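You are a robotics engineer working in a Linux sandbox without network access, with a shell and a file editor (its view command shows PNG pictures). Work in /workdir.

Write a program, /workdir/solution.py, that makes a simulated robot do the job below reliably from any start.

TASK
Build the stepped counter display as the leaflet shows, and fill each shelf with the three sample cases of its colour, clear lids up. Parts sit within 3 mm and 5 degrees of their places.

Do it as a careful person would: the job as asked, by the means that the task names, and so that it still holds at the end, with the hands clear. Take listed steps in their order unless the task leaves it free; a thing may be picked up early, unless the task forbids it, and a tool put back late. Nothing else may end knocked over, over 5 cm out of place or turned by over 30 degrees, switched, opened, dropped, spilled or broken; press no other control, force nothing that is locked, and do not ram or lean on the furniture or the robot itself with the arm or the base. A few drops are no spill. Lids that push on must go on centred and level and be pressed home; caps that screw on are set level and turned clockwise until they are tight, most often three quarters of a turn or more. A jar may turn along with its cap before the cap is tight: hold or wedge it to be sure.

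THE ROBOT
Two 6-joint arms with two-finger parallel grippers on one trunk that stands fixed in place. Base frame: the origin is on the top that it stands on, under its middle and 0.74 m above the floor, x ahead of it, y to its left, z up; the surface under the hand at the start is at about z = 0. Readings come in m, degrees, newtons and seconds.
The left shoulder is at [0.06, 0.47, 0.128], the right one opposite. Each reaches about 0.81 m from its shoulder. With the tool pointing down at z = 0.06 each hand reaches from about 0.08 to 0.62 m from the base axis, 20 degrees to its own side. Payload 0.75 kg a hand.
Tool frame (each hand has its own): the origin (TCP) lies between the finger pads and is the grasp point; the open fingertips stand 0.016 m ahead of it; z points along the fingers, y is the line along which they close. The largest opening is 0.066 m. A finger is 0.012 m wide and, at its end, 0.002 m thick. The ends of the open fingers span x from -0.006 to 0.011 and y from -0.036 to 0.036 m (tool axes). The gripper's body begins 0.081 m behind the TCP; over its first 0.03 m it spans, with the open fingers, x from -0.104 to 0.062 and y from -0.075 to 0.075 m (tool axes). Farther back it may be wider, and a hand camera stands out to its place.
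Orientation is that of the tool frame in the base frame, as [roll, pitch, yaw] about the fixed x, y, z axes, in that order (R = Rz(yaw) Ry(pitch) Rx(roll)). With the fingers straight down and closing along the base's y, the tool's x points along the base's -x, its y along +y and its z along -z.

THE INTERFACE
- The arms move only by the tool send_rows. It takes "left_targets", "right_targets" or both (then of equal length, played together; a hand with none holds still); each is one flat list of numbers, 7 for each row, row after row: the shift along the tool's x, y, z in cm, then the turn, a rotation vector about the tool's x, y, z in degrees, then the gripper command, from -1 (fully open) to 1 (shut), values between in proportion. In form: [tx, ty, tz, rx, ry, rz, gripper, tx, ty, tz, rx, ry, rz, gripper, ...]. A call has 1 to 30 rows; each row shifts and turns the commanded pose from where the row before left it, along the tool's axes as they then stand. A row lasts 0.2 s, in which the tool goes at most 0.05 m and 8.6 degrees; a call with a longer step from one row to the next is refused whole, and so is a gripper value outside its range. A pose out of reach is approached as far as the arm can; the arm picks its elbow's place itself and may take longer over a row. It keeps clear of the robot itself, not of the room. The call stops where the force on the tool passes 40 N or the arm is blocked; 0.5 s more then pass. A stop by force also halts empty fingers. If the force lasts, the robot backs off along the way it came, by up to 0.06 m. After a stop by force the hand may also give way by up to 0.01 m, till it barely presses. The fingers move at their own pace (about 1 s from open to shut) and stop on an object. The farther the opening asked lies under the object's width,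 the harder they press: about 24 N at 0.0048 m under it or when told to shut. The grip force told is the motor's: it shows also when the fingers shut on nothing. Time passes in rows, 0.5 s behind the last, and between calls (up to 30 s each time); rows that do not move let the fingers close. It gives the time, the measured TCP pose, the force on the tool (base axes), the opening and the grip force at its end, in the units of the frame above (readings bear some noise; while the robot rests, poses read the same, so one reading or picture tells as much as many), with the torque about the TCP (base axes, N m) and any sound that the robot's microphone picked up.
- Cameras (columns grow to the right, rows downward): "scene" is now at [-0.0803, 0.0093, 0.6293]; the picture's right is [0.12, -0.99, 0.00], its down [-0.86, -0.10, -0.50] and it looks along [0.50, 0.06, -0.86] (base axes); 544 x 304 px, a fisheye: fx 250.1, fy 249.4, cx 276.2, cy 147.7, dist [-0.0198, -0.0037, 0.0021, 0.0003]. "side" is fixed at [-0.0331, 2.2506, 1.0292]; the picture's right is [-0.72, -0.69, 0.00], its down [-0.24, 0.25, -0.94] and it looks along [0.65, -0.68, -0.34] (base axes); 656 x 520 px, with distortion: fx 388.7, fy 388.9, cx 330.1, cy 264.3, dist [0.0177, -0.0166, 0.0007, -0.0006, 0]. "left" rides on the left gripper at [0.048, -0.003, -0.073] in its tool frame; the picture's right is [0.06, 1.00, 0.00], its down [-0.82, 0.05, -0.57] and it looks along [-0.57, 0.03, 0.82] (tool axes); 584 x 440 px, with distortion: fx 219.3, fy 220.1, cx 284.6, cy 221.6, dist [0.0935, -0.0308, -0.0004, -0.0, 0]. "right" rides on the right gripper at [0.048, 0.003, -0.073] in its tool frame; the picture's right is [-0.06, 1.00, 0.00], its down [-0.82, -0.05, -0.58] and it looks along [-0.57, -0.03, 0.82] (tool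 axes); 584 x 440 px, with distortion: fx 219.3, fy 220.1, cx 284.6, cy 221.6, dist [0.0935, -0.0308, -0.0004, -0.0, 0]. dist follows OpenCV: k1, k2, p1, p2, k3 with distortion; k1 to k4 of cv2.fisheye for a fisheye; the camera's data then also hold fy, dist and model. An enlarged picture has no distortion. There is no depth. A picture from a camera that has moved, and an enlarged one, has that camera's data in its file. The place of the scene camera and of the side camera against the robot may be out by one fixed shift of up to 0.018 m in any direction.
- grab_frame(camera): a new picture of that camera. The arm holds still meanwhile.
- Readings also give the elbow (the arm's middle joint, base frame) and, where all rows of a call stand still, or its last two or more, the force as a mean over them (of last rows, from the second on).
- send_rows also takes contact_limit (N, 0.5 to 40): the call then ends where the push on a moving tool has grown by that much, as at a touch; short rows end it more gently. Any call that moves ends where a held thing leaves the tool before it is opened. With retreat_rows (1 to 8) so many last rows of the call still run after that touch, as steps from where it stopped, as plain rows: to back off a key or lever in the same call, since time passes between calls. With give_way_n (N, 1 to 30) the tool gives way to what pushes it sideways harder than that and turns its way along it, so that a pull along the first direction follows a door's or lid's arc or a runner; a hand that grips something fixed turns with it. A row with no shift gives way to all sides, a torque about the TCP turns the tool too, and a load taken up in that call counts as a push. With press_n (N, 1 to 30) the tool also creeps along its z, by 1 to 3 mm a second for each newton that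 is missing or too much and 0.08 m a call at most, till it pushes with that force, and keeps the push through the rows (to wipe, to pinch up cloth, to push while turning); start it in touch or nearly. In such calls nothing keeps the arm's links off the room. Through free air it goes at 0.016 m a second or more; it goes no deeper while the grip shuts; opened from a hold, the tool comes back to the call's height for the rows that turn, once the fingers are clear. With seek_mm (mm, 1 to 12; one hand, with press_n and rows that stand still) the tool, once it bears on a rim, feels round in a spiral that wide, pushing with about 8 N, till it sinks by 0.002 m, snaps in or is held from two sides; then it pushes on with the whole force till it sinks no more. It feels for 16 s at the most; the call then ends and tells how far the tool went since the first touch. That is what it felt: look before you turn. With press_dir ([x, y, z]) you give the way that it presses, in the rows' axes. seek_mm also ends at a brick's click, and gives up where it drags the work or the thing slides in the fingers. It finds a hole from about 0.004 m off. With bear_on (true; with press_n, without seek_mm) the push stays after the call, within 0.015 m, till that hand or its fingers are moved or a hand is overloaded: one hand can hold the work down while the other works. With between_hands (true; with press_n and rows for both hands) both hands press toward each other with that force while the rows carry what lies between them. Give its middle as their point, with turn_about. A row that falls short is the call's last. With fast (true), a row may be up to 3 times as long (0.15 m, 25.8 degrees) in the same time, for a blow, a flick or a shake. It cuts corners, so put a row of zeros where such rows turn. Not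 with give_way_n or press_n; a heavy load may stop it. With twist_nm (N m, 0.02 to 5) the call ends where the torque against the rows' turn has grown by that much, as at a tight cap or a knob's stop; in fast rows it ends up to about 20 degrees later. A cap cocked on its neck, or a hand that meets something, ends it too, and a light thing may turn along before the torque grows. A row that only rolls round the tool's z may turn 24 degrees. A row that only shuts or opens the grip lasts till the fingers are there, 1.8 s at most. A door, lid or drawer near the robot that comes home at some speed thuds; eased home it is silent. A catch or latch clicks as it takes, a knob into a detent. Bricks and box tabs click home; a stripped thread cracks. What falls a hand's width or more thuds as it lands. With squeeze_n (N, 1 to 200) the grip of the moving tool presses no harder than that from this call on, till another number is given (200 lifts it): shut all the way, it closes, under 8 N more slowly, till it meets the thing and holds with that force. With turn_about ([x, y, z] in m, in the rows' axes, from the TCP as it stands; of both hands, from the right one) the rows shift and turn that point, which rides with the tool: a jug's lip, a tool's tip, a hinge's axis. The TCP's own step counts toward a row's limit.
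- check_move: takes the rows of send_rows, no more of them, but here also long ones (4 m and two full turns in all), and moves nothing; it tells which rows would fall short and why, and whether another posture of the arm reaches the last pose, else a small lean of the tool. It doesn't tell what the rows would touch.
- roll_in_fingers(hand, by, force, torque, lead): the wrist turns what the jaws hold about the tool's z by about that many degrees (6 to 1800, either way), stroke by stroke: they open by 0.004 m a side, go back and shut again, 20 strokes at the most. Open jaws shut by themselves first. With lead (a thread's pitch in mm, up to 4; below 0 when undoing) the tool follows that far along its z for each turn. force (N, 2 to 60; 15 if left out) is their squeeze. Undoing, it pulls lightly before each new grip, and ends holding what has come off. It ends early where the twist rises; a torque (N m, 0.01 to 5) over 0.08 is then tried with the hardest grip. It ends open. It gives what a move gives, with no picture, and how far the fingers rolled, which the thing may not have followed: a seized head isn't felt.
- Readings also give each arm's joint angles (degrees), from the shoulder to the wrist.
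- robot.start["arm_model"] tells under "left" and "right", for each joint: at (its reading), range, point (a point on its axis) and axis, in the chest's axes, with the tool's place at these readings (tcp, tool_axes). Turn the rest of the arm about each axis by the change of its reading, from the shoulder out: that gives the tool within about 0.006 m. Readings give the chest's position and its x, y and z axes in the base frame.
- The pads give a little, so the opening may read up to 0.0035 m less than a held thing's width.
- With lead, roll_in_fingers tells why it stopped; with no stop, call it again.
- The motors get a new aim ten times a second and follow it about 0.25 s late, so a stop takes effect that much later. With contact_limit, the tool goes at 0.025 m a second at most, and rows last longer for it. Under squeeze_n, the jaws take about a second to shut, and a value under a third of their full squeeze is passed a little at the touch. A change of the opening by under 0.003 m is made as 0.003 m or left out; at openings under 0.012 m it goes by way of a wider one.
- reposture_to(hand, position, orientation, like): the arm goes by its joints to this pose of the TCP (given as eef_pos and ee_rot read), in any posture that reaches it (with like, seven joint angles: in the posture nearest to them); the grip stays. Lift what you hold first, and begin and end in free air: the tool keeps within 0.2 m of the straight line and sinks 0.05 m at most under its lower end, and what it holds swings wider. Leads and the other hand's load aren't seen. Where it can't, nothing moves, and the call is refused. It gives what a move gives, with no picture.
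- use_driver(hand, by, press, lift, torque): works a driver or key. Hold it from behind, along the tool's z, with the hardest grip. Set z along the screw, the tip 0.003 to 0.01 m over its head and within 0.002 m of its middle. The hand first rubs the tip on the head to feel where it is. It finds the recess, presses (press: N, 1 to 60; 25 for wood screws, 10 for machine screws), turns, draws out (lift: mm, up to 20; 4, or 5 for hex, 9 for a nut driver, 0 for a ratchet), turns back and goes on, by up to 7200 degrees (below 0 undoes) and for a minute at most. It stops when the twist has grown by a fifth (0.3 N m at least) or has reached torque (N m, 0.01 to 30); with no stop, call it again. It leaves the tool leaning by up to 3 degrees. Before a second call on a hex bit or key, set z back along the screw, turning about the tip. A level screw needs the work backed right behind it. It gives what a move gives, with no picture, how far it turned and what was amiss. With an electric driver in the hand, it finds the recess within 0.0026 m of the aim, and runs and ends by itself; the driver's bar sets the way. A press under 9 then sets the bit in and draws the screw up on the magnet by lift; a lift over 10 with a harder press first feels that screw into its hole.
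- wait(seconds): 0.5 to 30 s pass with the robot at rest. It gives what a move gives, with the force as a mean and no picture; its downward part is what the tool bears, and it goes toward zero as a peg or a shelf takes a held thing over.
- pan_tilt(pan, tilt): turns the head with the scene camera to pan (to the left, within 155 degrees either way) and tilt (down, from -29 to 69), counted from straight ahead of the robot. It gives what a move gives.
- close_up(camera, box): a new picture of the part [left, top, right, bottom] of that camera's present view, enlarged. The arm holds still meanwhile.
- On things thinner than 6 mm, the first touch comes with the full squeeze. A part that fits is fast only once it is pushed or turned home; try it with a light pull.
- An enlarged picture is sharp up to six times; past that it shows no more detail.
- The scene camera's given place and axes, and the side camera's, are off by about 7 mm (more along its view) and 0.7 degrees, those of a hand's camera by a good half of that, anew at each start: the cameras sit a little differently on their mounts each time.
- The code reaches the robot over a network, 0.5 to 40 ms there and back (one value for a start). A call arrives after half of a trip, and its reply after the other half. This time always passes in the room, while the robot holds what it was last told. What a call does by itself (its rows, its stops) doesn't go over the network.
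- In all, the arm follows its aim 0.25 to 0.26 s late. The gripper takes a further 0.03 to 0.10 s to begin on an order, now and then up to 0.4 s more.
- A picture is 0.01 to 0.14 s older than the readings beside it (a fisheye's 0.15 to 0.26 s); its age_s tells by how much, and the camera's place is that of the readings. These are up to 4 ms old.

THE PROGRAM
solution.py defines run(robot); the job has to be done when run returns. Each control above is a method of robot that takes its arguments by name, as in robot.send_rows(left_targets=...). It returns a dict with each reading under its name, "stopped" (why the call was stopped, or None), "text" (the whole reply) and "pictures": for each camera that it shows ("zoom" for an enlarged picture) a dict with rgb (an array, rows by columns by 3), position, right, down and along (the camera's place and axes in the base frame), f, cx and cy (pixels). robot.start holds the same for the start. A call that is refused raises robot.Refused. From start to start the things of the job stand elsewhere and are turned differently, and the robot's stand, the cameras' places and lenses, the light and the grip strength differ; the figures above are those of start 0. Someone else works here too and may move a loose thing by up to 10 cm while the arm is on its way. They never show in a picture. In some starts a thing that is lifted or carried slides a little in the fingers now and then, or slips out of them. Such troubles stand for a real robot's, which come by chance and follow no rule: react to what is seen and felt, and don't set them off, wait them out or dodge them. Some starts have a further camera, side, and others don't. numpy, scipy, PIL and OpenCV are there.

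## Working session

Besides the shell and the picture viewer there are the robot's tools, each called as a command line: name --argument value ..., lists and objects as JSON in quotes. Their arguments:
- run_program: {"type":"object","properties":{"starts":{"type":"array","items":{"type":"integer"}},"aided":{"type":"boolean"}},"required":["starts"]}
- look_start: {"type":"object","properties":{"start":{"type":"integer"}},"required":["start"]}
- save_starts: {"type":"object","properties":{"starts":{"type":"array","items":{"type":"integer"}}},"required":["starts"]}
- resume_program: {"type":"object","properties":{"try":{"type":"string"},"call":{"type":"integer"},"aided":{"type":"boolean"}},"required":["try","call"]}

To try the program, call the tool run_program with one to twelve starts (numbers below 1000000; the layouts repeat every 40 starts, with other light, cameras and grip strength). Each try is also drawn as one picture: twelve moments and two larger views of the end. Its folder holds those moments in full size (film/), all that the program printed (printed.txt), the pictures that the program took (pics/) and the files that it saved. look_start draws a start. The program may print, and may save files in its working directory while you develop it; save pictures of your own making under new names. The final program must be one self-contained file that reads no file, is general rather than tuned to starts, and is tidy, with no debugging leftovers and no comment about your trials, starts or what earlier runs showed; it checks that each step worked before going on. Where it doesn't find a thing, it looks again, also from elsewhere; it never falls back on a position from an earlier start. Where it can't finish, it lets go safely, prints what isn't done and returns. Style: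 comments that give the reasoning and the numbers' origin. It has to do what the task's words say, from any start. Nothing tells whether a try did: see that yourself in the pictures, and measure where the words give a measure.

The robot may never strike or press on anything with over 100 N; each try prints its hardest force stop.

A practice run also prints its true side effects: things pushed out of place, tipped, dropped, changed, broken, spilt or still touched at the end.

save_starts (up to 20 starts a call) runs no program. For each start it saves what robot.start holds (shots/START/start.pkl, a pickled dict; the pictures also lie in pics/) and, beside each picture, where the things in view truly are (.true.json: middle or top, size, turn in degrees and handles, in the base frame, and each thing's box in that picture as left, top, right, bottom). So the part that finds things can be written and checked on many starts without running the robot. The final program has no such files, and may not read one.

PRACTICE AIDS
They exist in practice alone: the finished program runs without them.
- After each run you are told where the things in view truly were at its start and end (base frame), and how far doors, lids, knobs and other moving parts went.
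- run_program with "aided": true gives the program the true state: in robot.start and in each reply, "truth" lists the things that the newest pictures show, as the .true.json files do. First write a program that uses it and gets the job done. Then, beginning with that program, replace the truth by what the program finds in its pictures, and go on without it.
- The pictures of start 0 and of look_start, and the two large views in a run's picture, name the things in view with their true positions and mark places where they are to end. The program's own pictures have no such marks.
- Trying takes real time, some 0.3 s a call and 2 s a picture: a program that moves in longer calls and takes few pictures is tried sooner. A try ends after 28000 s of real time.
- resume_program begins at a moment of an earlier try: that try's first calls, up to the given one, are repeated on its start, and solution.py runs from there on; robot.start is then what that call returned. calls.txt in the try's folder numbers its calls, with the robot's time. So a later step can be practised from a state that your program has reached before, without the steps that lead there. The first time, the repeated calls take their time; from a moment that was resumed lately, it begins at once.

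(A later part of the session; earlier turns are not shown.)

View /workdir/dev/v/t.png

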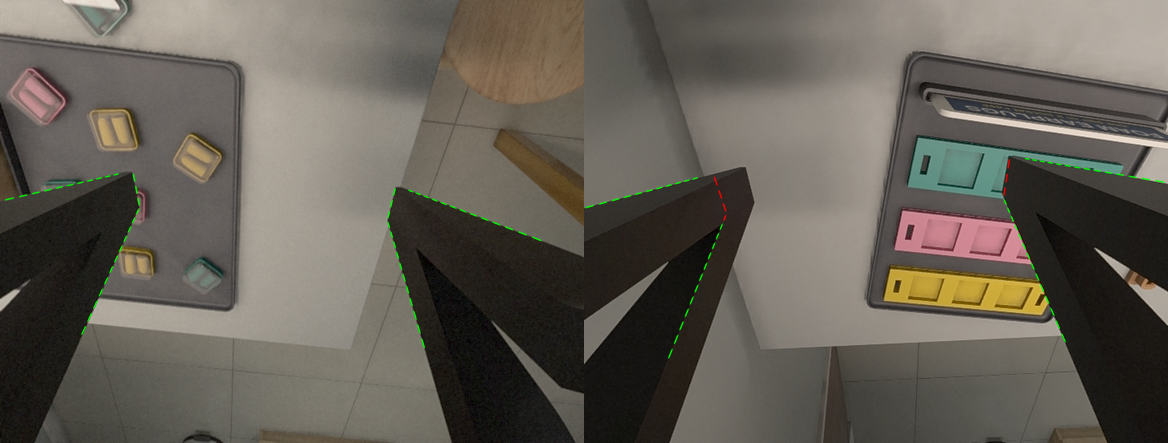

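```bash
cd /workdir && wc -l src/*.py && cat solution.py && cat src/a_geom.py src/b_chain.py
```

```text
   94 src/a_geom.py
   71 src/b_chain.py
  437 src/c_vision.py
  175 src/d_shapes.py
  158 src/e_arm.py
  220 src/f_scene.py
  147 src/g_plan.py
   98 src/h_work.py
 1400 total
import sys; sys.path.insert(0,'/workdir/dev')
from harness import *
from h_work import *
watch(Worker)
def seat(k): return pose((0,k*.088,.008))
def run(robot):
    s=Worker(Proxy(robot)); s.wake(); s.first_survey(); save(s,'survey')
    P=s.named('plinth')[0]
    m,G=s.best_stand([(s.left,seat(k)@grasp((-25,0,42),0,16)) for k in(-1,1)],range(-90,-19,10))
    print(m,show(G))
    arm=s.drag_plinth(G,wrap(yaw_of(G)-yaw_of(P.T),180)); print(show(P.T))
    s.look(arm,P,carry(P.T,P.shape.corners),True)
    s.park(arm); s.views=[s.scene_view(np.array(list(product((0.12, 0.74), (-0.55, 0.55), (0,)))), 0.6)]; s.find(P); save(s,'dragged')
from functools import cached_property
from itertools import combinations, product

import cv2
import numpy as np
from scipy.ndimage import gaussian_filter1d
from scipy.spatial import ConvexHull
from scipy.spatial.transform import Rotation

MM = 0.001
DEG = np.pi / 180
UP = np.array([0.0, 0.0, 1.0])


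# ------------------------------------------------------------------ poses (4 x 4 matrices, metres)

def pose(at=(0, 0, 0), turn=None):
    T = np.eye(4)
    T[:3, 3] = at
    if turn is not None:
        T[:3, :3] = turn
    return T


def rot(axis, degrees):
    c, s = np.cos(degrees * DEG), np.sin(degrees * DEG)
    return np.array({'x': [[1, 0, 0], [0, c, -s], [0, s, c]],
                     'y': [[c, 0, s], [0, 1, 0], [-s, 0, c]],
                     'z': [[c, -s, 0], [s, c, 0], [0, 0, 1]]}[axis], float)


def flat(x, y, z, yaw):
    """The pose of a thing that stands level."""
    return pose((x, y, z), rot('z', yaw))


def inv(T):
    return pose(-T[:3, :3].T @ T[:3, 3], T[:3, :3].T)


def carry(T, points):
    return np.asarray(points, float) @ T[:3, :3].T + T[:3, 3]


def from_step(step):
    return pose(step[:3], Rotation.from_rotvec(step[3:]).as_matrix())


def to_step(T):
    return np.r_[T[:3, 3], Rotation.from_matrix(T[:3, :3]).as_rotvec()]


def shifted(T, by):
    return pose(T[:3, 3] + by, T[:3, :3])


def yaw_of(T):
    return np.arctan2(T[1, 0], T[0, 0]) / DEG


def tilt_of(T):
    return np.arccos(np.clip(T[2, 2], -1, 1)) / DEG


def wrap(degrees, period=360):
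    return (degrees + period / 2) % period - period / 2


def norm(v):
    return np.linalg.norm(v, axis=-1)


def unit(v):
    v = np.asarray(v, float)
    return v / np.maximum(norm(v), 1e-12)[..., None]


def gap(A, B):
    """Distance in mm and angle in degrees between two poses."""
    step = to_step(inv(A) @ B)
    return norm(step[:3]) / MM, norm(step[3:]) / DEG


def spread(xyz_mm, turn_degrees):
    """Standard deviations of a pose along and about its own axes."""
    return np.r_[np.broadcast_to(xyz_mm, 3) * MM, np.broadcast_to(turn_degrees, 3) * DEG] + 1e-7


def log(*words):
    print(*words)


def show(T):
    return (to_step(T) / [MM, MM, MM, DEG, DEG, DEG]).round(1).tolist()
from a_geom import *


# ------------------------------------------------------------------ an arm's joints

DOWN = rot('y', 180)  # the tool's axes with the fingers straight down
TIP = np.array([4.5, 0, 16]) * MM  # middle of the fingertips in the tool frame


def grasp(tip, heading, lean):
    """The tool's pose with its fingertips at tip (mm), leaning toward the heading and closing across it.

    With a positive lean the hand's camera hangs under the fingers, with a negative one it stands above them.
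    """
    turn = rot('z', heading) @ rot('y', -lean) @ DOWN
    return pose(np.array(tip) * MM - turn @ TIP, turn)


class Chain:
    """Waist, shoulder, elbow, forearm roll, wrist pitch, wrist roll (degrees); lengths from robot.start['arm_model']."""
    UPPER, FORE, HAND = np.array([0.05955, 0, 0.3]), 0.3, 0.1998
    CRANK = np.arctan2(UPPER[0], UPPER[2]) / DEG  # the elbow's angle when the arm is straight
    # Inside the joints' ranges, and away from the straight elbow and the straight wrist, where control is poor.
    LOW, HIGH = np.array([-120, -90, 22, -150, 12, -172]), np.array([120, 68, 165, 150, 123, 172])

    def __init__(self, side):
        self.shoulder = np.array([0.06, 0.47 * side, 0.128])

    def links(self, q):
        """The poses of the upper arm, the forearm, the wrist and the tool."""
        upper = pose(self.shoulder, rot('z', q[0]) @ rot('y', q[1]))
        fore = upper @ pose(self.UPPER, rot('y', q[2]))
        wrist = fore @ pose((0, 0, self.FORE), rot('z', q[3]) @ rot('y', q[4]))
        return upper, fore, wrist, wrist @ pose((0, 0, self.HAND), rot('z', q[5]))

    def tool(self, q):
        return self.links(q)[3]

    def joints(self, T):
        """The angles that bring the tool to T, or as near as the arm's length lets it."""
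        wrist = T[:3, 3] - T[:3, 2] * self.HAND - self.shoulder
        upper = norm(self.UPPER)
        cosine = np.clip((wrist @ wrist - upper ** 2 - self.FORE ** 2) / (2 * upper * self.FORE), -1, 1)
        bend = np.arccos(cosine)
        slope = np.arctan2(norm(wrist[:2]), wrist[2]) - np.arctan2(self.FORE * np.sin(bend), upper + self.FORE * cosine)
        waist = np.arctan2(wrist[1], wrist[0])
        M = (rot('z', waist / DEG) @ rot('y', (slope + bend) / DEG)).T @ T[:3, :3]
        return np.array([waist, slope - self.CRANK * DEG, bend + self.CRANK * DEG, np.arctan2(M[1, 2], M[0, 2]),
                         np.arccos(np.clip(M[2, 2], -1, 1)), np.arctan2(M[2, 1], -M[2, 0])]) / DEG

    def slack(self, q):
        """How many degrees the nearest joint has left."""
        return min((q - self.LOW).min(), (self.HIGH - q).min())

    def between(self, start, end, step_mm, step_degrees):
        """Postures from start to end, so close that the tool makes no larger steps than these."""
        count = 1
        while True:
            postures = np.linspace(start, end, count + 1)
            poses = [self.tool(q) for q in postures]
            worst = max(max(np.divide(gap(a, b), (step_mm, step_degrees))) for a, b in zip(poses, poses[1:]))
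            if worst <= 1:
                return list(postures[1:])
            count = int(count * worst) + 1

    def raised(self, T, height):
        """T at that height, drawn in toward the shoulder as far as the arm's length demands."""
        T = shifted(T, UP * (height - T[2, 3]))
        while self.joints(T)[2] < self.LOW[2] + 8:
            T = shifted(T, unit((self.shoulder - T[:3, 3]) * (1, 1, 0)) * 2 * MM)
        return T
```

```bash
cd /workdir && cat src/c_vision.py
```

```text
from a_geom import *


# ------------------------------------------------------------------ fitting edge models to pictures

# Range of hue (degrees) and least saturation after white balance. Wood (27 to 39) and yellow (41 to 50) lie close,
# so shapes have to tell them apart; shadows are warm, so these two need more saturation.
HUES = {'wood': (18, 44, 0.26), 'yellow': (38, 62, 0.26), 'pink': (-48, 4, 0.16), 'teal': (148, 196, 0.16),
        'blue': (198, 238, 0.2)}
# Weights on red, green and blue that sum to zero: grey gives 0, the named colour a large value.
TINT = {'wood': np.array([1, 0, -1]), 'pink': np.array([1, -1, 0]),
        'teal': np.array([-1, 0.7, 0.3]), 'yellow': np.array([0.5, 0.5, -1]), 'blue': np.array([-1, 0, 1])}


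def rounded(half_x, half_y, radius=0.0):
    """The corners of a rectangle, counter-clockwise; a rounded corner is drawn as three chords."""
    return np.array([[sx * (half_x - radius) + radius * np.cos(a), sy * (half_y - radius) + radius * np.sin(a)]
                     for k, (sx, sy) in enumerate([(1, 1), (-1, 1), (-1, -1), (1, -1)])
                     for a in ((np.array([0, 30, 60, 90]) + 90 * k) * DEG if radius else [0])])


class Solid:
    """A convex piece: its planes, its corners, and dots along its edges for testing clearance."""

    def __init__(self, corners, clear):
        hull = ConvexHull(corners)
        self.corners, self.clear = corners, clear
        self.planes = np.unique(hull.equations.round(7), axis=0)
        self.middle = corners.mean(0)
        self.radius = norm(corners - self.middle).max()
        on = np.abs(corners @ self.planes[:, :3].T + self.planes[:, 3]) < 1e-6
        self.dots = np.concatenate([np.linspace(corners[i], corners[j], int(norm(corners[i] - corners[j]) / (6 * MM)) + 2)
                                    for i, j in combinations(range(len(corners)), 2) if (on[i] & on[j]).sum() > 1])

    def distance(self, points):
        """From each point to the surface, below 0 inside; near corners it errs on the short side."""
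        return (points @ self.planes[:, :3].T + self.planes[:, 3]).max(1)


class Shape:
    """The edges that a camera can find on a thing, and the convex solids that it is made of. Given in mm.

    An edge may name the side on which the thing's colour shows stronger (a lit top face against a side
    face or the background). That tells apart edges which run close together.
    """

    def __init__(self, turns=1):
        self.edges, self.rich_side = np.zeros((0, 2, 3)), np.zeros((0, 3))
        self.solids = []
        self.alike = [flat(0, 0, 0, 360 * k / turns) for k in range(turns)]  # the turns that change nothing

    def line(self, a, b, rich=(0, 0, 0)):
        self.edges = np.r_[self.edges, np.array([[a, b]], float) * MM]
        self.rich_side = np.r_[self.rich_side, [unit(rich)]]

    def ring(self, half_x, half_y, z, rich=None, radius=0.0, at=(0, 0)):
        """A level rectangle. rich: 'in', 'out' or 'up'."""
        points = np.insert(rounded(half_x, half_y, radius) + at, 2, z, axis=1)
        for a, b in zip(points, np.roll(points, -1, 0)):
            inward = np.cross(UP, b - a)
            self.line(a, b, {'in': inward, 'out': -inward, 'up': UP, None: 0 * UP}[rich])

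    def posts(self, half_x, half_y, low, high):
        for x, y in rounded(half_x, half_y):
            self.line((x, y, low), (x, y, high))

    def box(self, xs, ys, zs):
        self.hull(list(product(xs, ys, zs)))

    def hull(self, corners, clear=False):
        self.solids.append(Solid(np.array(corners, float) * MM, clear))

    @cached_property
    def corners(self):
        return np.concatenate([solid.corners for solid in self.solids])

    @cached_property
    def middle(self):
        return (self.corners.min(0) + self.corners.max(0)) / 2

    @cached_property
    def radius(self):
        return norm(self.corners - self.middle).max()

    @cached_property
    def painted(self):
        """Dots where the thing has its colour: throughout the solids that are not clear."""
        low, high = self.corners.min(0), self.corners.max(0)
        dots = np.stack(np.meshgrid(*np.linspace(low, high, 23)[1::2].T), -1).reshape(-1, 3)
        return dots[np.min([solid.distance(dots) for solid in self.solids if not solid.clear], 0) < 0]


class Body:
    """A thing, a hand or a camera: its pose on its parent (None: in the base frame), and its shape."""

    def __init__(self, name, shape=None, local=None, parent=None, colour=None):
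        self.name, self.shape, self.parent, self.colour = name, shape, parent, colour
        self.local = np.eye(4) if local is None else local

    @property
    def T(self):
        return self.local if self.parent is None else self.parent.T @ self.local

    def put(self, T, parent=None):
        self.parent = parent
        self.local = T if parent is None else inv(parent.T) @ T

    def rides_on(self, other):
        return self is other or (self.parent is not None and self.parent.rides_on(other))


def camera_pose(picture):
    axes = Rotation.from_matrix(np.c_[picture['right'], picture['down'], picture['along']])
    return pose(picture['position'], axes.as_matrix())


def box_around(points, lens, aspect, least):
    """The box in a camera's plain picture that takes in the points (given in the camera's frame)."""
    across = norm(points[:, :2]) + 1e-9
    angle = np.arctan2(across, points[:, 2]).clip(0, 1.1)
    radius = angle if lens.get('model') == 'fisheye' else np.tan(angle)
    radius = radius * (1 + lens['dist'][0] * radius.clip(0, 1) ** 2)
    size = np.array(lens['rgb'].shape[1::-1])
    pixels = (points[:, :2] * (radius / across * lens['f'])[:, None] + (lens['cx'], lens['cy'])).clip(0, size)
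    low, high = pixels.min(0), pixels.max(0)
    half = np.minimum(max(*((high - low) / (1, aspect)), least) * np.array([1, aspect]), size) / 2
    middle = ((low + high) / 2).clip(half, size - half)
    return np.r_[middle - half, middle + half].round().astype(int).tolist()


def white_of(pixels):
    """The light's colour from pixels that are mostly table, which is a light grey."""
    brightness = pixels.sum(-1)
    white = np.median(pixels[brightness >= np.percentile(brightness, 60)], 0)
    return white / 150


class View:
    """A picture without distortion, and the camera that took it (x right, y down, z along)."""

    def __init__(self, picture, camera, white=(1, 1, 1)):
        self.camera = camera
        self.rgb = (picture['rgb'] / np.asarray(white)).astype(np.float32)
        self.f, self.centre = picture['f'], np.array([picture['cx'], picture['cy']])
        self.size = np.array(self.rgb.shape[1::-1])
        # In the logarithm a shadow changes no edge's contrast; the 20 keeps the grain of dark places down.
        self.log = np.log(self.rgb + 20)
        self.maps = None

    def project(self, points):
        local = carry(inv(self.camera.T), points)
        return local[..., :2] / np.maximum(local[..., 2:], 1e-4) * self.f + self.centre

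    def rays(self, pixels):
        xy = (np.asarray(pixels, float) - self.centre) / self.f
        return np.concatenate([xy, np.ones_like(xy[..., :1])], -1) @ self.camera.T[:3, :3].T

    def sample(self, image, pixels):
        pixels = pixels.astype(np.float32)
        return cv2.remap(image, pixels[..., 0], pixels[..., 1], cv2.INTER_LINEAR, borderMode=cv2.BORDER_REPLICATE)

    def on_level(self, pixel, z):
        """The point at height z that a pixel shows."""
        eye, ray = self.camera.T[:3, 3], self.rays(pixel)
        return eye + ray * (z - eye[2]) / np.minimum(ray[..., 2:], -1e-3)

    def shows(self, points):
        pixels = self.project(points)
        return ((pixels > 0) & (pixels < self.size)).all()

    @cached_property
    def hsv(self):
        return cv2.split(cv2.cvtColor(cv2.GaussianBlur(self.rgb, (0, 0), 1.0), cv2.COLOR_RGB2HSV))

    def coloured(self, colour):
        """The pixels of that colour."""
        hue, saturation, value = self.hsv
        low, high, least = HUES[colour]
        return ((hue - low) % 360 < high - low) & (saturation * value > least * value + 2) & (value > 20)

    def covered(self, bodies, grow=0):
        """The pixels that the bodies cover."""
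        mask = np.zeros(self.rgb.shape[:2], np.uint8)
        for body in bodies:
            for solid in body.shape.solids:
                corners = carry(body.T, solid.corners)
                if carry(inv(self.camera.T), corners)[:, 2].min() > 0.005:
                    cv2.fillConvexPoly(mask, cv2.convexHull(self.project(corners).round().astype(np.int32)), 1)
        return cv2.dilate(mask, np.ones((2 * grow + 1, 2 * grow + 1))) > 0

    def edge_maps(self):
        """For 12 directions, at half size: how clearly (0 to 1) an edge of that direction passes near each pixel."""
        if self.maps is None:
            soft = cv2.GaussianBlur(self.log, (0, 0), 1.3)
            gx, gy = cv2.Sobel(soft, -1, 1, 0) / 8, cv2.Sobel(soft, -1, 0, 1) / 8
            a, b = (cv2.GaussianBlur(m.sum(2), (0, 0), 1.2) for m in (gx * gx - gy * gy, 2 * gx * gy))
            size, angle = np.hypot(a, b) ** 0.5, np.arctan2(b, a)
            size /= size + 0.02 + cv2.GaussianBlur(size, (0, 0), 6)
            self.maps = [cv2.GaussianBlur((size * np.exp(8 * (np.cos(angle - k * np.pi / 6) - 1))).astype(np.float32),
                                          (0, 0), 1.5)[::2, ::2] for k in range(12)]
        return self.maps


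def hidden(points, eye, bodies):
    """Which of the points one of the bodies hides from the eye."""
    blocked = np.zeros(len(points), bool)
    reach = norm(points - eye)
    rays = (points - eye) / reach[:, None]
    for body in bodies:
        T = body.T
        solids = [solid for solid in body.shape.solids if not solid.clear]
        middles = carry(T, [solid.middle for solid in solids]) - eye
        along = (rays @ middles.T).clip(0, reach[:, None])
        aside = (middles ** 2).sum(1) - 2 * along * (rays @ middles.T) + along ** 2
        for solid, near in zip(solids, (aside < np.array([solid.radius for solid in solids]) ** 2).T):
            near &= ~blocked
            if near.any():
                normals = solid.planes[:, :3] @ T[:3, :3].T
                # The solids count as 0.15 mm smaller, so that none hides its own edges.
                outside = (points[near] - T[:3, 3]) @ normals.T + solid.planes[:, 3] + 0.15 * MM
                rate = (eye - points[near]) @ normals.T
                cross = -outside / np.where(np.abs(rate) < 1e-9, 1e-9, rate)
                enter = np.where(rate <= -1e-9, cross, 0).max(1).clip(0)
                blocked[near] = enter < np.where(rate > -1e-9, cross, 1).min(1)
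    return blocked


def clearance(movers, obstacles, enough):
    """The least distance between two sets of bodies, below 0 where they overlap; at most enough."""
    def placed(bodies):
        solids = [(body.T, solid) for body in bodies for solid in body.shape.solids]
        return solids, np.array([carry(T, s.middle) for T, s in solids]), np.array([s.radius for _, s in solids])

    (ours, here, size), (theirs, there, bulk) = placed(movers), placed(obstacles)
    apart = norm(here[:, None] - there) - size[:, None] - bulk
    for i, j in np.argwhere(apart < enough):
        (A, a), (B, b) = ours[i], theirs[j]
        across = inv(B) @ A
        if (carry(across, a.corners) @ b.planes[:, :3].T + b.planes[:, 3]).min(0).max() < enough:
            enough = min(enough, b.distance(carry(across, a.dots)).min(), a.distance(carry(inv(across), b.dots)).min())
    return enough


class Pieces:
    """The short pieces of one body's edges that a view should show."""
    LENGTH = 16  # pixels

    def __init__(self, view, body, blockers, border=4):
        self.view, self.body = view, body
        eye = view.camera.T
        ends = carry(body.T, body.shape.edges)
        along = np.linspace(0, 1, 9)[:, None]
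        probes = ends[:, None, 0] * (1 - along) + ends[:, None, 1] * along
        depth = carry(inv(eye), probes)[..., 2].clip(0.04).min(1)
        count = np.ceil(norm(ends[:, 1] - ends[:, 0]) * view.f / depth / self.LENGTH).astype(int).clip(1, 60)
        self.edge = np.repeat(np.arange(len(count)), count)
        self.share = 1 / count[self.edge]
        self.part = (np.arange(len(self.edge)) - (np.cumsum(count) - count)[self.edge] + 0.5) * self.share
        self.place(body.shape.edges)
        points, reach = carry(body.T, self.points), self.half @ body.T[:3, :3].T
        pixels = view.project(points)
        keep = (carry(inv(eye), points)[:, 2] > 0.02) & (pixels > border).all(1) & (pixels < view.size - border).all(1)
        keep &= norm(view.project(points + reach) - pixels) > 1.5
        ends = np.concatenate([(points + side * reach)[keep] for side in (-0.7, 0.7)])
        keep[keep] = ~hidden(ends, eye[:3, 3], blockers).reshape(2, -1).any(0)
        self.edge, self.part, self.share = self.edge[keep], self.part[keep], self.share[keep]
        self.place(body.shape.edges)

    def place(self, edges):
        a, b = edges[self.edge, 0], edges[self.edge, 1]
        self.points, self.half = a + (b - a) * self.part[:, None], (b - a) * self.share[:, None] / 2

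    def pixels(self):
        return self.view.project(carry(self.body.T, self.points))

    def aim(self):
        self.origin = self.pixels()
        self.reach = self.view.project(carry(self.body.T, self.points + self.half)) - self.origin
        self.normal = unit(self.reach)[:, ::-1] * [1, -1]

    def scan(self, width):
        """Finds the steps of colour across each piece, to a fraction of a pixel."""
        self.aim()
        across = np.arange(-width - 4, width + 5)
        line = self.origin[:, None] + self.normal[:, None] * across[:, None]
        profile = np.mean([self.view.sample(self.view.log, line + t * self.reach[:, None])
                           for t in np.linspace(-0.8, 0.8, 9)], 0)
        step = norm(gaussian_filter1d(profile, 1.0, axis=1, order=1))
        before, here, after = step[:, 2:-4], step[:, 3:-3], step[:, 4:-2]
        self.offsets = across[3:-3] + 0.5 * (before - after) / np.minimum(before - 2 * here + after, -1e-9)
        # A crisp edge stands out from its flanks; the soft edge of a shadow does not.
        crisp = here - 0.5 * np.minimum(step[:, :-6], step[:, 6:])
        peak = (here >= before) & (here > after)
        self.clarity = np.where(peak, crisp ** 2 / (crisp ** 2 + 0.014 ** 2), 0)
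        self.offsets = np.where(peak, self.offsets, 1e3)
        if self.body.colour:
            rich = self.body.shape.rich_side[self.edge] * MM
            side = ((self.view.project(carry(self.body.T, self.points + rich)) - self.origin) * self.normal).sum(1)
            rise = gaussian_filter1d(np.exp(profile) @ TINT[self.body.colour], 1.0, axis=1, order=1)[:, 3:-3]
            self.clarity[rise * side[:, None] < -1e-3] *= 0.15
        self.length = np.minimum(2 * norm(self.reach) / self.LENGTH, 1)

    def match(self, tolerance):
        """For each piece the way to the likeliest step, and how much that counts."""
        miss = self.offsets - ((self.pixels() - self.origin) * self.normal).sum(1)[:, None]
        merit = self.clarity * np.exp(-0.5 * (miss / tolerance) ** 2)
        best = (np.arange(len(miss)), merit.argmax(1))
        return np.where(merit[best] > 1e-4, miss[best], 0), merit[best] * self.length

    def slopes(self, free):
        """How the pieces move in the picture with each free pose: pieces x 2 x (6 for each pose)."""
        eye = self.view.camera.T
        points = carry(self.body.T, self.points)
        x, y, z = carry(inv(eye), points).T
        lens = np.stack([np.c_[1 / z, 0 * z, -x / z ** 2], np.c_[0 * z, 1 / z, -y / z ** 2]], 1) * self.view.f
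        lens = lens @ eye[:3, :3].T
        slopes = np.zeros((len(points), 2, 6 * len(free)))
        for k, node in enumerate(free):
            sign = self.body.rides_on(node) - self.view.camera.rides_on(node)
            if sign:
                shift = sign * lens @ node.T[:3, :3]
                slopes[..., 6 * k:6 * k + 3] = shift
                slopes[..., 6 * k + 3:6 * k + 6] = np.cross(carry(inv(node.T), points)[:, None], shift)
        return slopes


class Fit:
    """Moves the free bodies till the edges of the given ones lie on the edges in the views.

    sights: (view, bodies) pairs. free: {body: spread of its pose as it is believed now}.
    """
    NOISE = 1.0  # pixels; more than the grain gives, as the errors along an edge are not independent

    def __init__(self, sights, free, blockers):
        self.sights, self.free, self.blockers = sights, list(free), blockers
        self.believed = self.state()
        self.weight = np.concatenate([free[node] for node in self.free]) ** -2.0
        self.pieces, self.covariance = [], np.diag(1 / self.weight)

    def state(self):
        return [node.local for node in self.free]

    def restore(self, state):
        for node, local in zip(self.free, state):
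            node.local = local

    def drift(self):
        return np.concatenate([to_step(inv(a) @ b) for a, b in zip(self.believed, self.state())])

    def cut(self, sights, border=4):
        pieces = [Pieces(view, body, self.blockers, border) for view, bodies in sights for body in bodies
                  if len(body.shape.edges)]
        return [p for p in pieces if len(p.points)]

    def solve(self, rows, misses, weights):
        normal = np.diag(self.weight)
        pull = -self.weight * self.drift()
        for row, miss, weight in zip(rows, misses, weights):
            normal += (row.T * weight) @ row
            pull += (row.T * weight) @ miss
        self.covariance = np.linalg.inv(normal)
        step = (self.covariance @ pull).reshape(-1, 6)
        self.restore([local @ from_step(s) for local, s in zip(self.state(), step)])

    def refine(self, stages=((8, 3.5), (5, 1.8), (3, 1.0)), sights=None):
        for width, tolerance in stages:
            self.pieces = self.cut(sights or self.sights)
            for p in self.pieces:
                p.scan(width)
            rows = [np.einsum('ni,nij->nj', p.normal, p.slopes(self.free)) for p in self.pieces]
            for _ in range(5):
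                found = [p.match(tolerance) for p in self.pieces]
                self.solve(rows, [m for m, _ in found], [w / (self.NOISE * tolerance) ** 2 for _, w in found])
        return self

    def tally(self, body=None):
        """How much edge was found where it should be, and how much should be there (in pieces)."""
        pieces = [p for p in self.pieces if body is None or p.body is body]
        return sum(p.match(1.0)[1].sum() for p in pieces), sum(p.length.sum() for p in pieces)

    def quality(self, body=None):
        found, expected = self.tally(body)
        return found / (expected + 3)

    def search(self, view, bodies, radius, starts=None, paint=None, judge=lambda: 1, keep=5):
        """For a first guess that is up to radius pixels off: from each start, slides the edges over the
        picture; then refines the best few matches and keeps the one that shows the most edge.

        paint: how well each pixel suits the last of the bodies. judge: a factor on a refined match's merit.
        """
        r = int(radius) // 2
        maps = [np.pad(m, 2 * r + 2) for m in view.edge_maps()]
        if paint is not None:
            paint = np.pad(paint[::2, ::2].astype(np.float32), 2 * r + 2)

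        def window(image, pixel):
            u, v = (np.round(pixel.clip(-2 * r, view.size + 2 * r) / 2).astype(int) + r + 2).tolist()
            return image[v:v + 2 * r + 1, u:u + 2 * r + 1]

        guesses = []
        for start in starts or [self.state()]:
            self.restore(start)
            pieces = self.cut([(view, bodies)], border=-r)
            if not pieces:
                continue
            for p in pieces:
                p.aim()
            pixels, normals, reach = (np.concatenate([getattr(p, a) for p in pieces]) for a in ('origin', 'normal', 'reach'))
            kinds = np.round(np.arctan2(normals[:, 1], normals[:, 0]) / DEG / 15).astype(int) % 12
            score = sum((window(maps[kind], pixel) - 0.04) * length
                        for pixel, kind, length in zip(pixels, kinds, norm(reach).clip(0, 8)))
            if paint is not None:
                dots = view.project(carry(bodies[-1].T, bodies[-1].shape.painted))
                score *= 0.1 + np.mean([window(paint, dot) for dot in dots[::len(dots) // 30 + 1]], 0)
            peaks = np.argwhere(score == cv2.dilate(score, np.ones((5, 5))))
            for v, u in peaks[np.argsort(-score[tuple(peaks.T)])[:keep]]:
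                guesses.append((score[v, u], start, pieces, pixels + 2 * np.array([u - r, v - r])))
        results, tried = [(-np.inf, self.believed, self.believed)], []
        for _, start, pieces, target in sorted(guesses, key=lambda guess: -guess[0])[:5 * keep]:
            self.believed = start
            self.restore(start)
            for _ in range(3):
                rows = np.concatenate([p.slopes(self.free) for p in pieces]).reshape(2 * len(target), -1)
                miss = target - np.concatenate([p.pixels() for p in pieces])
                self.solve([rows], [miss.ravel()], [np.full(miss.size, 2.0 / len(target))])
            outline = np.concatenate([view.project(carry(body.T, body.shape.corners)) for body in bodies])
            if any(np.median(norm(outline - other)) < 4 for other in tried):
                continue
            tried.append(outline)
            self.refine(((12, 5.0), (8, 3.0), (4, 1.3)), [(view, bodies)])
            found, expected = self.tally()
            results.append((judge() * (found - 0.2 * expected) - 0.5 * (self.weight * self.drift() ** 2).sum(), start, self.state()))
            if len(tried) == keep:
                break
        _, self.believed, best = max(results, key=lambda result: result[0])
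        self.restore(best)
        return self
```

```bash
cd /workdir && cat src/d_shapes.py src/e_arm.py
```

```text
from c_vision import *


# ------------------------------------------------------------------ the things (mm, measured in enlarged pictures)

CHEEK_Y = 88  # grooves and slots lie this far from the middle
BOARD, RIDGE = 8, 20.8  # heights of the plinth's board and of the ridges that hold the grooves
STEPS = {'pink': (60, 24), 'teal': (8, 46), 'yellow': (-44, 68)}  # the leaflet's order; tab's x and tread's height
POCKETS, POCKET_FLOOR, SHELF_TOP = (-54, 0, 54), 3.9, 9.4
FORK_X, FORK_FLOOR = -77.2, 82
TRAY_FLOOR = 4


def plinth_shape():
    """x runs along the grooves."""
    s = Shape(turns=2)
    s.ring(96, 103, 0)
    s.ring(96, 103, BOARD, 'in')
    s.posts(96, 103, 0, BOARD)
    s.box((-96, 96), (-103, 103), (0, BOARD))
    for y in (-CHEEK_Y, CHEEK_Y):
        s.ring(92.3, 9.4, BOARD, 'out', 6.5, (0, y))
        s.ring(92.3, 9.4, RIDGE, 'in', 6.5, (0, y))
        s.ring(88.2, 5.15, RIDGE, None, 0, (0, y))
        s.ring(86.3, 3.25, 18.4, 'out', 0, (0, y))
        for k in (-1, 1):
            wall = [(3.25, BOARD), (3.25, 18.4), (5.15, RIDGE), (9.4, RIDGE), (9.4, BOARD)]
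            s.hull([(x, y + k * w, z) for x in (-88, 88) for w, z in wall])
            s.hull([(k * x, y + m * w, z) for m in (-1, 1) for x, w in ((88.2, 8.8), (92.3, 3.9)) for z in (BOARD, RIDGE)])
    return s


def cheek_shape():
    """x points to the low end."""
    s = Shape()
    outline = [(-86, 0), (86, 0)]
    for x, tread in STEPS.values():
        tab = [(x + 9, tread), (x + 9, tread + 6.7), (x + 7.3, tread + 10),
               (x - 7.3, tread + 10), (x - 9, tread + 6.7), (x - 9, tread)]
        outline += [(x + 26, tread), *tab, (x - 26, tread)]
        s.box((-86, x + 26), (-3, 3), (0, tread))
        s.hull([(a, y, z) for a, z in tab for y in (-3, 3)])
    s.box((-86, -70), (-3, 3), (0, FORK_FLOOR))
    for k, end in ((1, -70), (-1, -86)):
        prong = [(end, 102), (FORK_X + k * 3.65, 102), (FORK_X + k * 2.55, 99), (FORK_X + k * 2.55, FORK_FLOOR)]
        outline += prong[::k]
        s.hull([(x, y, z) for x, z in prong + [(end, FORK_FLOOR)] for y in (-3, 3)])
    for (x, z), (x2, z2) in zip(outline, outline[1:] + outline[:1]):
        s.line((x, -3, z), (x, 3, z))
        for y in (-3, 3):
            s.line((x, y, z), (x2, y, z2), (0, -y * (z == z2 > 0), 0))
    return s


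def shelf_shape():
    """y runs along the shelf."""
    s = Shape(turns=2)
    s.ring(24, 100, 0, 'up')
    s.ring(24, 100, SHELF_TOP, 'in')
    s.posts(24, 100, 0, SHELF_TOP)
    s.box((-24, 24), (-100, 100), (0, POCKET_FLOOR))
    for y in POCKETS:
        s.ring(18.1, 18.1, SHELF_TOP, 'out', 0, (0, y))
        s.ring(18.1, 18.1, POCKET_FLOOR, 'in', 0, (0, y))
    for k in (-1, 1):
        s.ring(9.5, 3.5, SHELF_TOP, 'out', 0, (0, k * CHEEK_Y))
        s.box((k * 18.1, k * 24), (-100, 100), (0, SHELF_TOP))
        s.box((-24, 24), (k * 18.1, k * 35.9), (0, SHELF_TOP))
        s.box((-24, 24), (k * 72.1, k * 100), (0, SHELF_TOP))
    return s


def case_shape():
    """A coloured base 7.5 high under a clear lid."""
    s = Shape(turns=4)
    s.ring(17.5, 17.5, 0, 'up', 4.8)
    s.ring(17.5, 17.5, 7.5, 'in', 4.8)
    s.ring(16.4, 16.4, 7.5, 'out', 3.7)
    s.ring(17.2, 17.2, 16, None, 4.8)
    corners = [(a * x, b * y) for a in (-1, 1) for b in (-1, 1) for x, y in ((17.5, 14.5), (14.5, 17.5))]
    s.hull([(x, y, z) for x, y in corners for z in (0, 7.5)])
    s.hull([(x, y, z) for x, y in corners for z in (7.5, 18)], clear=True)
    return s


def header_shape():
    """y runs along the sign, which is printed on both faces."""
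    s = Shape(turns=2)
    rim, panel = rounded(100, 37.5, 7.4) + (0, 37.5), rounded(90, 24.3) + (0, 46.3)
    for x, outline in product((-2, 2), (rim, panel)):
        for a, b in zip(outline, np.roll(outline, -1, 0)):
            s.line((x, *a), (x, *b), np.cross((1, 0, 0), (0, *(b - a))) * (outline is panel))
    s.hull([(x, y, z) for y, z in rim[[0, 3, 4, 7, 8, 11, 12, 15]] for x in (-2, 2)])
    s.painted = np.array(list(product((0,), range(-84, 85, 8), range(36, 65, 4)))) * MM
    return s


def tray_shape(half_y):
    s = Shape(turns=2)
    s.ring(140, half_y, 0, None, 12)
    s.ring(138.5, half_y - 1.5, 10, None, 10.5)
    s.box((-140, 140), (-half_y, half_y), (0, TRAY_FLOOR))
    for k in (-1, 1):
        s.box((k * 136, k * 140), (-half_y, half_y), (0, 10))
        s.box((-140, 140), (k * (half_y - 4), k * half_y), (0, 10))
    return s


def easel_shape():
    """The leaflet's stand: a board that leans back from its foot line, on a plate, with two props."""
    s = Shape()
    s.line((-151, -213, 262), (-151, 213, 262))
    s.line((0, -213, 3), (0, 213, 3))
    s.line((-200, -213, 2), (-200, 213, 2))
    for k in (-1, 1):
        s.line((0, k * 213, 3), (-151, k * 213, 262))
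        s.line((0, k * 213, 2), (-200, k * 213, 2))
        s.line((-180, k * 131, 2), (-133, k * 131, 230))
    s.hull([(x - d, y, z) for x, z in ((0, 3), (-151, 262)) for y in (-213, 213) for d in (0, 2)])
    return s


def holder_shape(half_x, half_y, height):
    """The slotted block on a tray in which a cheek or the header stands at first."""
    s = Shape()
    s.ring(half_x, half_y, 0, None, 5)
    s.ring(half_x, half_y, height, None, 5)
    s.box((-half_x, half_x), (-half_y, half_y), (0, height))
    return s


def finger_shape(side):
    """One finger in the tool frame with the grip shut: a wedge that widens from its tip to its carriage.

    Its edges are the three that outline it in the hand's camera, fitted to that camera's pictures.
    """
    s = Shape()
    near, far = (9.55, side * 0.25, 16), (-0.55, side * 0.25, 16)
    s.line(near, far)
    s.line(far, (-12.2, side * 3.2, -19))
    s.line((10.15, side * 2.2, 13), (16.6, side * 15.95, -19))
    s.hull([(x, side * y, 16 - back) for back in (0, 60, 73) for x in (-0.8 - 0.33 * back, 9.5 + 0.28 * back)
            for y in (0.08 * back, min(1 + 0.44 * back, 27.5))])
    s.box((-19, 24), (side * 2, side * 27.5), (-78, -57))
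    return s


def hand_shape():
    """Slide rail, camera, camera bracket and motor housing in the tool frame."""
    s = Shape()
    s.box((-20, 25), (-75, 75), (-103, -78))
    s.box((36, 62), (-24, 24), (-92, -74))
    s.box((-104, 60), (-25, 25), (-140, -98))
    s.box((-30, 30), (-30, 30), (-215, -98))
    return s


def upper_arm_shape():
    s = Shape()
    s.box((-24, 24), (-50, 50), (-30, 315))
    s.box((-24, 85), (-42, 42), (275, 325))
    return s


def forearm_shape():
    s = Shape()
    s.box((-24, 24), (-46, 46), (-25, 200))
    s.box((-24, 24), (-32, 32), (200, 325))
    return s


def block_shape(xs, ys, zs):
    s = Shape()
    s.box(xs, ys, zs)
    return s
from b_chain import *
from d_shapes import *


# ------------------------------------------------------------------ an arm

OPEN = 66  # mm


class Trouble(Exception):
    """A step did not go as planned; the caller looks again and tries anew."""


class Figure:
    """The solids of an arm, for telling what it hides and what it would touch."""

    def __init__(self, chain, parent=None):
        self.chain = chain
        self.hand = Body('hand', hand_shape(), parent=parent)
        self.fingers = [Body('finger', finger_shape(side), parent=self.hand) for side in (-1, 1)]
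        self.links = [Body('upper arm', upper_arm_shape()), Body('forearm', forearm_shape())]
        self.gripper = [self.hand] + self.fingers
        self.bodies = self.gripper + self.links

    def follow(self, opening):
        """Sets fingers and links to go with the hand's pose."""
        for finger, side in zip(self.fingers, (-1, 1)):
            finger.local = pose((0, side * opening / 2 * MM, 0))
        for link, T in zip(self.links, self.chain.links(self.chain.joints(self.hand.T))):
            link.local = T


class Arm:
    """Moves a hand to true poses.

    Three poses differ: the command, the reading (which trails the command, as the joints are soft) and
    the true pose (which is off from the reading by a bias that the hand's camera measures).
    """

    def __init__(self, robot, name):
        self.robot, self.name = robot, name
        self.side = 1 if name == 'left' else -1
        self.chain = Chain(self.side)
        self.reading = Body('reading')
        self.figure, self.ghost = Figure(self.chain, self.reading), Figure(self.chain)
        self.hand = self.figure.hand  # its pose on the reading is the bias
        self.pads = Body('pads', local=pose(TIP), parent=self.hand)  # a held thing rides on these
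        self.held, self.biases, self.asked = None, [], OPEN
        self.note(robot.start)
        self.command = self.reading.T
        self.lens = robot.start['pictures'][name]
        self.lens_pose = inv(self.reading.T) @ camera_pose(self.lens)
        self.mount = Body('camera mount', local=pose(self.lens_pose[:3, 3]), parent=self.hand)
        self.white = None

    def note(self, reply):
        turn = Rotation.from_euler('xyz', reply[self.name + '_ee_rot'], degrees=True).as_matrix()
        self.reading.local = pose(reply[self.name + '_eef_pos'], turn)
        self.opening = reply[self.name + '_gripper_width'] / MM
        self.figure.follow(self.opening)

    def remember_bias(self):
        self.biases.append((self.hand.T, self.hand.local))

    def bias_at(self, T):
        """The bias measured nearest to this pose; a degree counts as much as 3 mm."""
        records = self.biases[::-1] or [(T, np.eye(4))]
        return min(records, key=lambda record: np.dot(gap(record[0], T), (1, 3)))[1]

    def lag(self, q, way=0):
        """By how much the joints stand past their aim: gravity pulls them on, friction holds them back on their way."""
        elbow_out = norm((self.chain.links(q)[1][:3, 3] - self.chain.shoulder)[:2])
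        sag = np.array([0, 0.62 + 3.1 * elbow_out, 0.4, 0, 0.2, 0])
        friction = np.array([0.15, 0.45 + 1.6 * elbow_out, 0.4, 0.2, 0.2, 0.1])
        return sag - friction * np.tanh(np.asarray(way) / 0.3)

    def follow(self, poses, lead=0, step_mm=25):
        """Takes the hand through these true poses without feedback. lead: degrees to add against a load."""
        q, stops = self.chain.joints(self.reading.T), []
        for T in poses:
            onward = self.chain.joints(T @ inv(self.hand.local))
            if np.abs(onward - q).max() > 0.1:
                stops += [stop - self.lag(stop, onward - q) + lead for stop in (q, onward)]
            q = onward
        self.swing(stops or [q - self.lag(q)], step_mm)

    def shift(self, by, step_mm=10):
        """Moves the hand straight by so many mm from where it is."""
        self.follow([shifted(self.hand.T, np.array(by) * MM * part) for part in (0.25, 0.5, 1)], step_mm=step_mm)

    def relax(self):
        """Takes away any push, so that the hand does not spring aside when it lets go."""
        self.follow([])

    def reposture(self, T):
        """Moves by the joints, after which the command is known exactly."""
        angles = Rotation.from_matrix(T[:3, :3]).as_euler('xyz', degrees=True)
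        self.note(self.robot.reposture_to(hand=self.name, position=T[:3, 3].tolist(), orientation=angles.tolist()))
        self.command = T

    def play(self, poses):
        """Commands these poses, one a row."""
        grip = float(np.clip(1 - 2 * self.asked / OPEN, -1, 1))
        for first in range(0, len(poses), 30):
            rows = []
            for T in poses[first:first + 30]:
                step = to_step(inv(self.command) @ T)
                rows += [*(step[:3] * 100).tolist(), *(step[3:] / DEG).tolist(), grip]
                self.command = T
            reply = self.robot.send_rows(**{self.name + '_targets': rows})
            self.note(reply)
            if reply['stopped']:
                self.reposture(self.reading.T)
                raise Trouble(f'the {self.name} arm stopped: {reply["stopped"]}')

    def line(self, T, step_mm=10, step_degrees=4):
        """Moves the command straight to T."""
        count = int(max(np.divide(gap(self.command, T), (step_mm, step_degrees)))) + 1
        way = to_step(inv(self.command) @ T)
        self.play([self.command @ from_step(way * (k + 1) / count) for k in range(count)])

    def push(self, by, step_mm=10):
        """Shifts the command by so many mm."""
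        self.line(shifted(self.command, np.array(by) * MM), step_mm)

    def swing(self, stops, step_mm=25):
        """Moves the command by the joints through these postures."""
        poses, q = [], self.chain.joints(self.command)
        for stop in stops:
            poses += [self.chain.tool(between) for between in self.chain.between(q, stop, step_mm, 6)]
            q = stop
        self.play(poses)

    def grip(self, opening):
        self.asked = opening
        self.play([self.command])

    def steer(self, goal, near_mm=1.0, near_degrees=1.0, tries=8):
        """Corrects the command till the hand is at the goal. Tells whether it got there.

        Turns shake the joints, so there is none while the angle is good enough. The height may be
        off by twice as much, as the shoulder's friction is the greatest.
        """
        for _ in range(tries):
            miss = goal[:3, 3] - self.hand.T[:3, 3]
            askew = gap(self.hand.T, goal)[1] > near_degrees
            if norm(miss * (1, 1, 0.5)) < near_mm * MM and not askew:
                return True
            turn = goal[:3, :3] @ self.hand.T[:3, :3].T if askew else np.eye(3)
            self.line(pose(self.command[:3, 3] + 0.75 * miss, turn @ self.command[:3, :3]))
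        return False

    def room(self, T, opening, obstacles, enough, load=None):
        """The clearance (mm) of the arm with its hand at T. load: a held shape and its pose in the hand."""
        self.ghost.hand.local = T
        self.ghost.follow(opening)
        carried = [Body('load', *load, parent=self.ghost.hand)] if load else []
        return clearance(self.ghost.bodies + carried, obstacles, enough * MM) / MM
```

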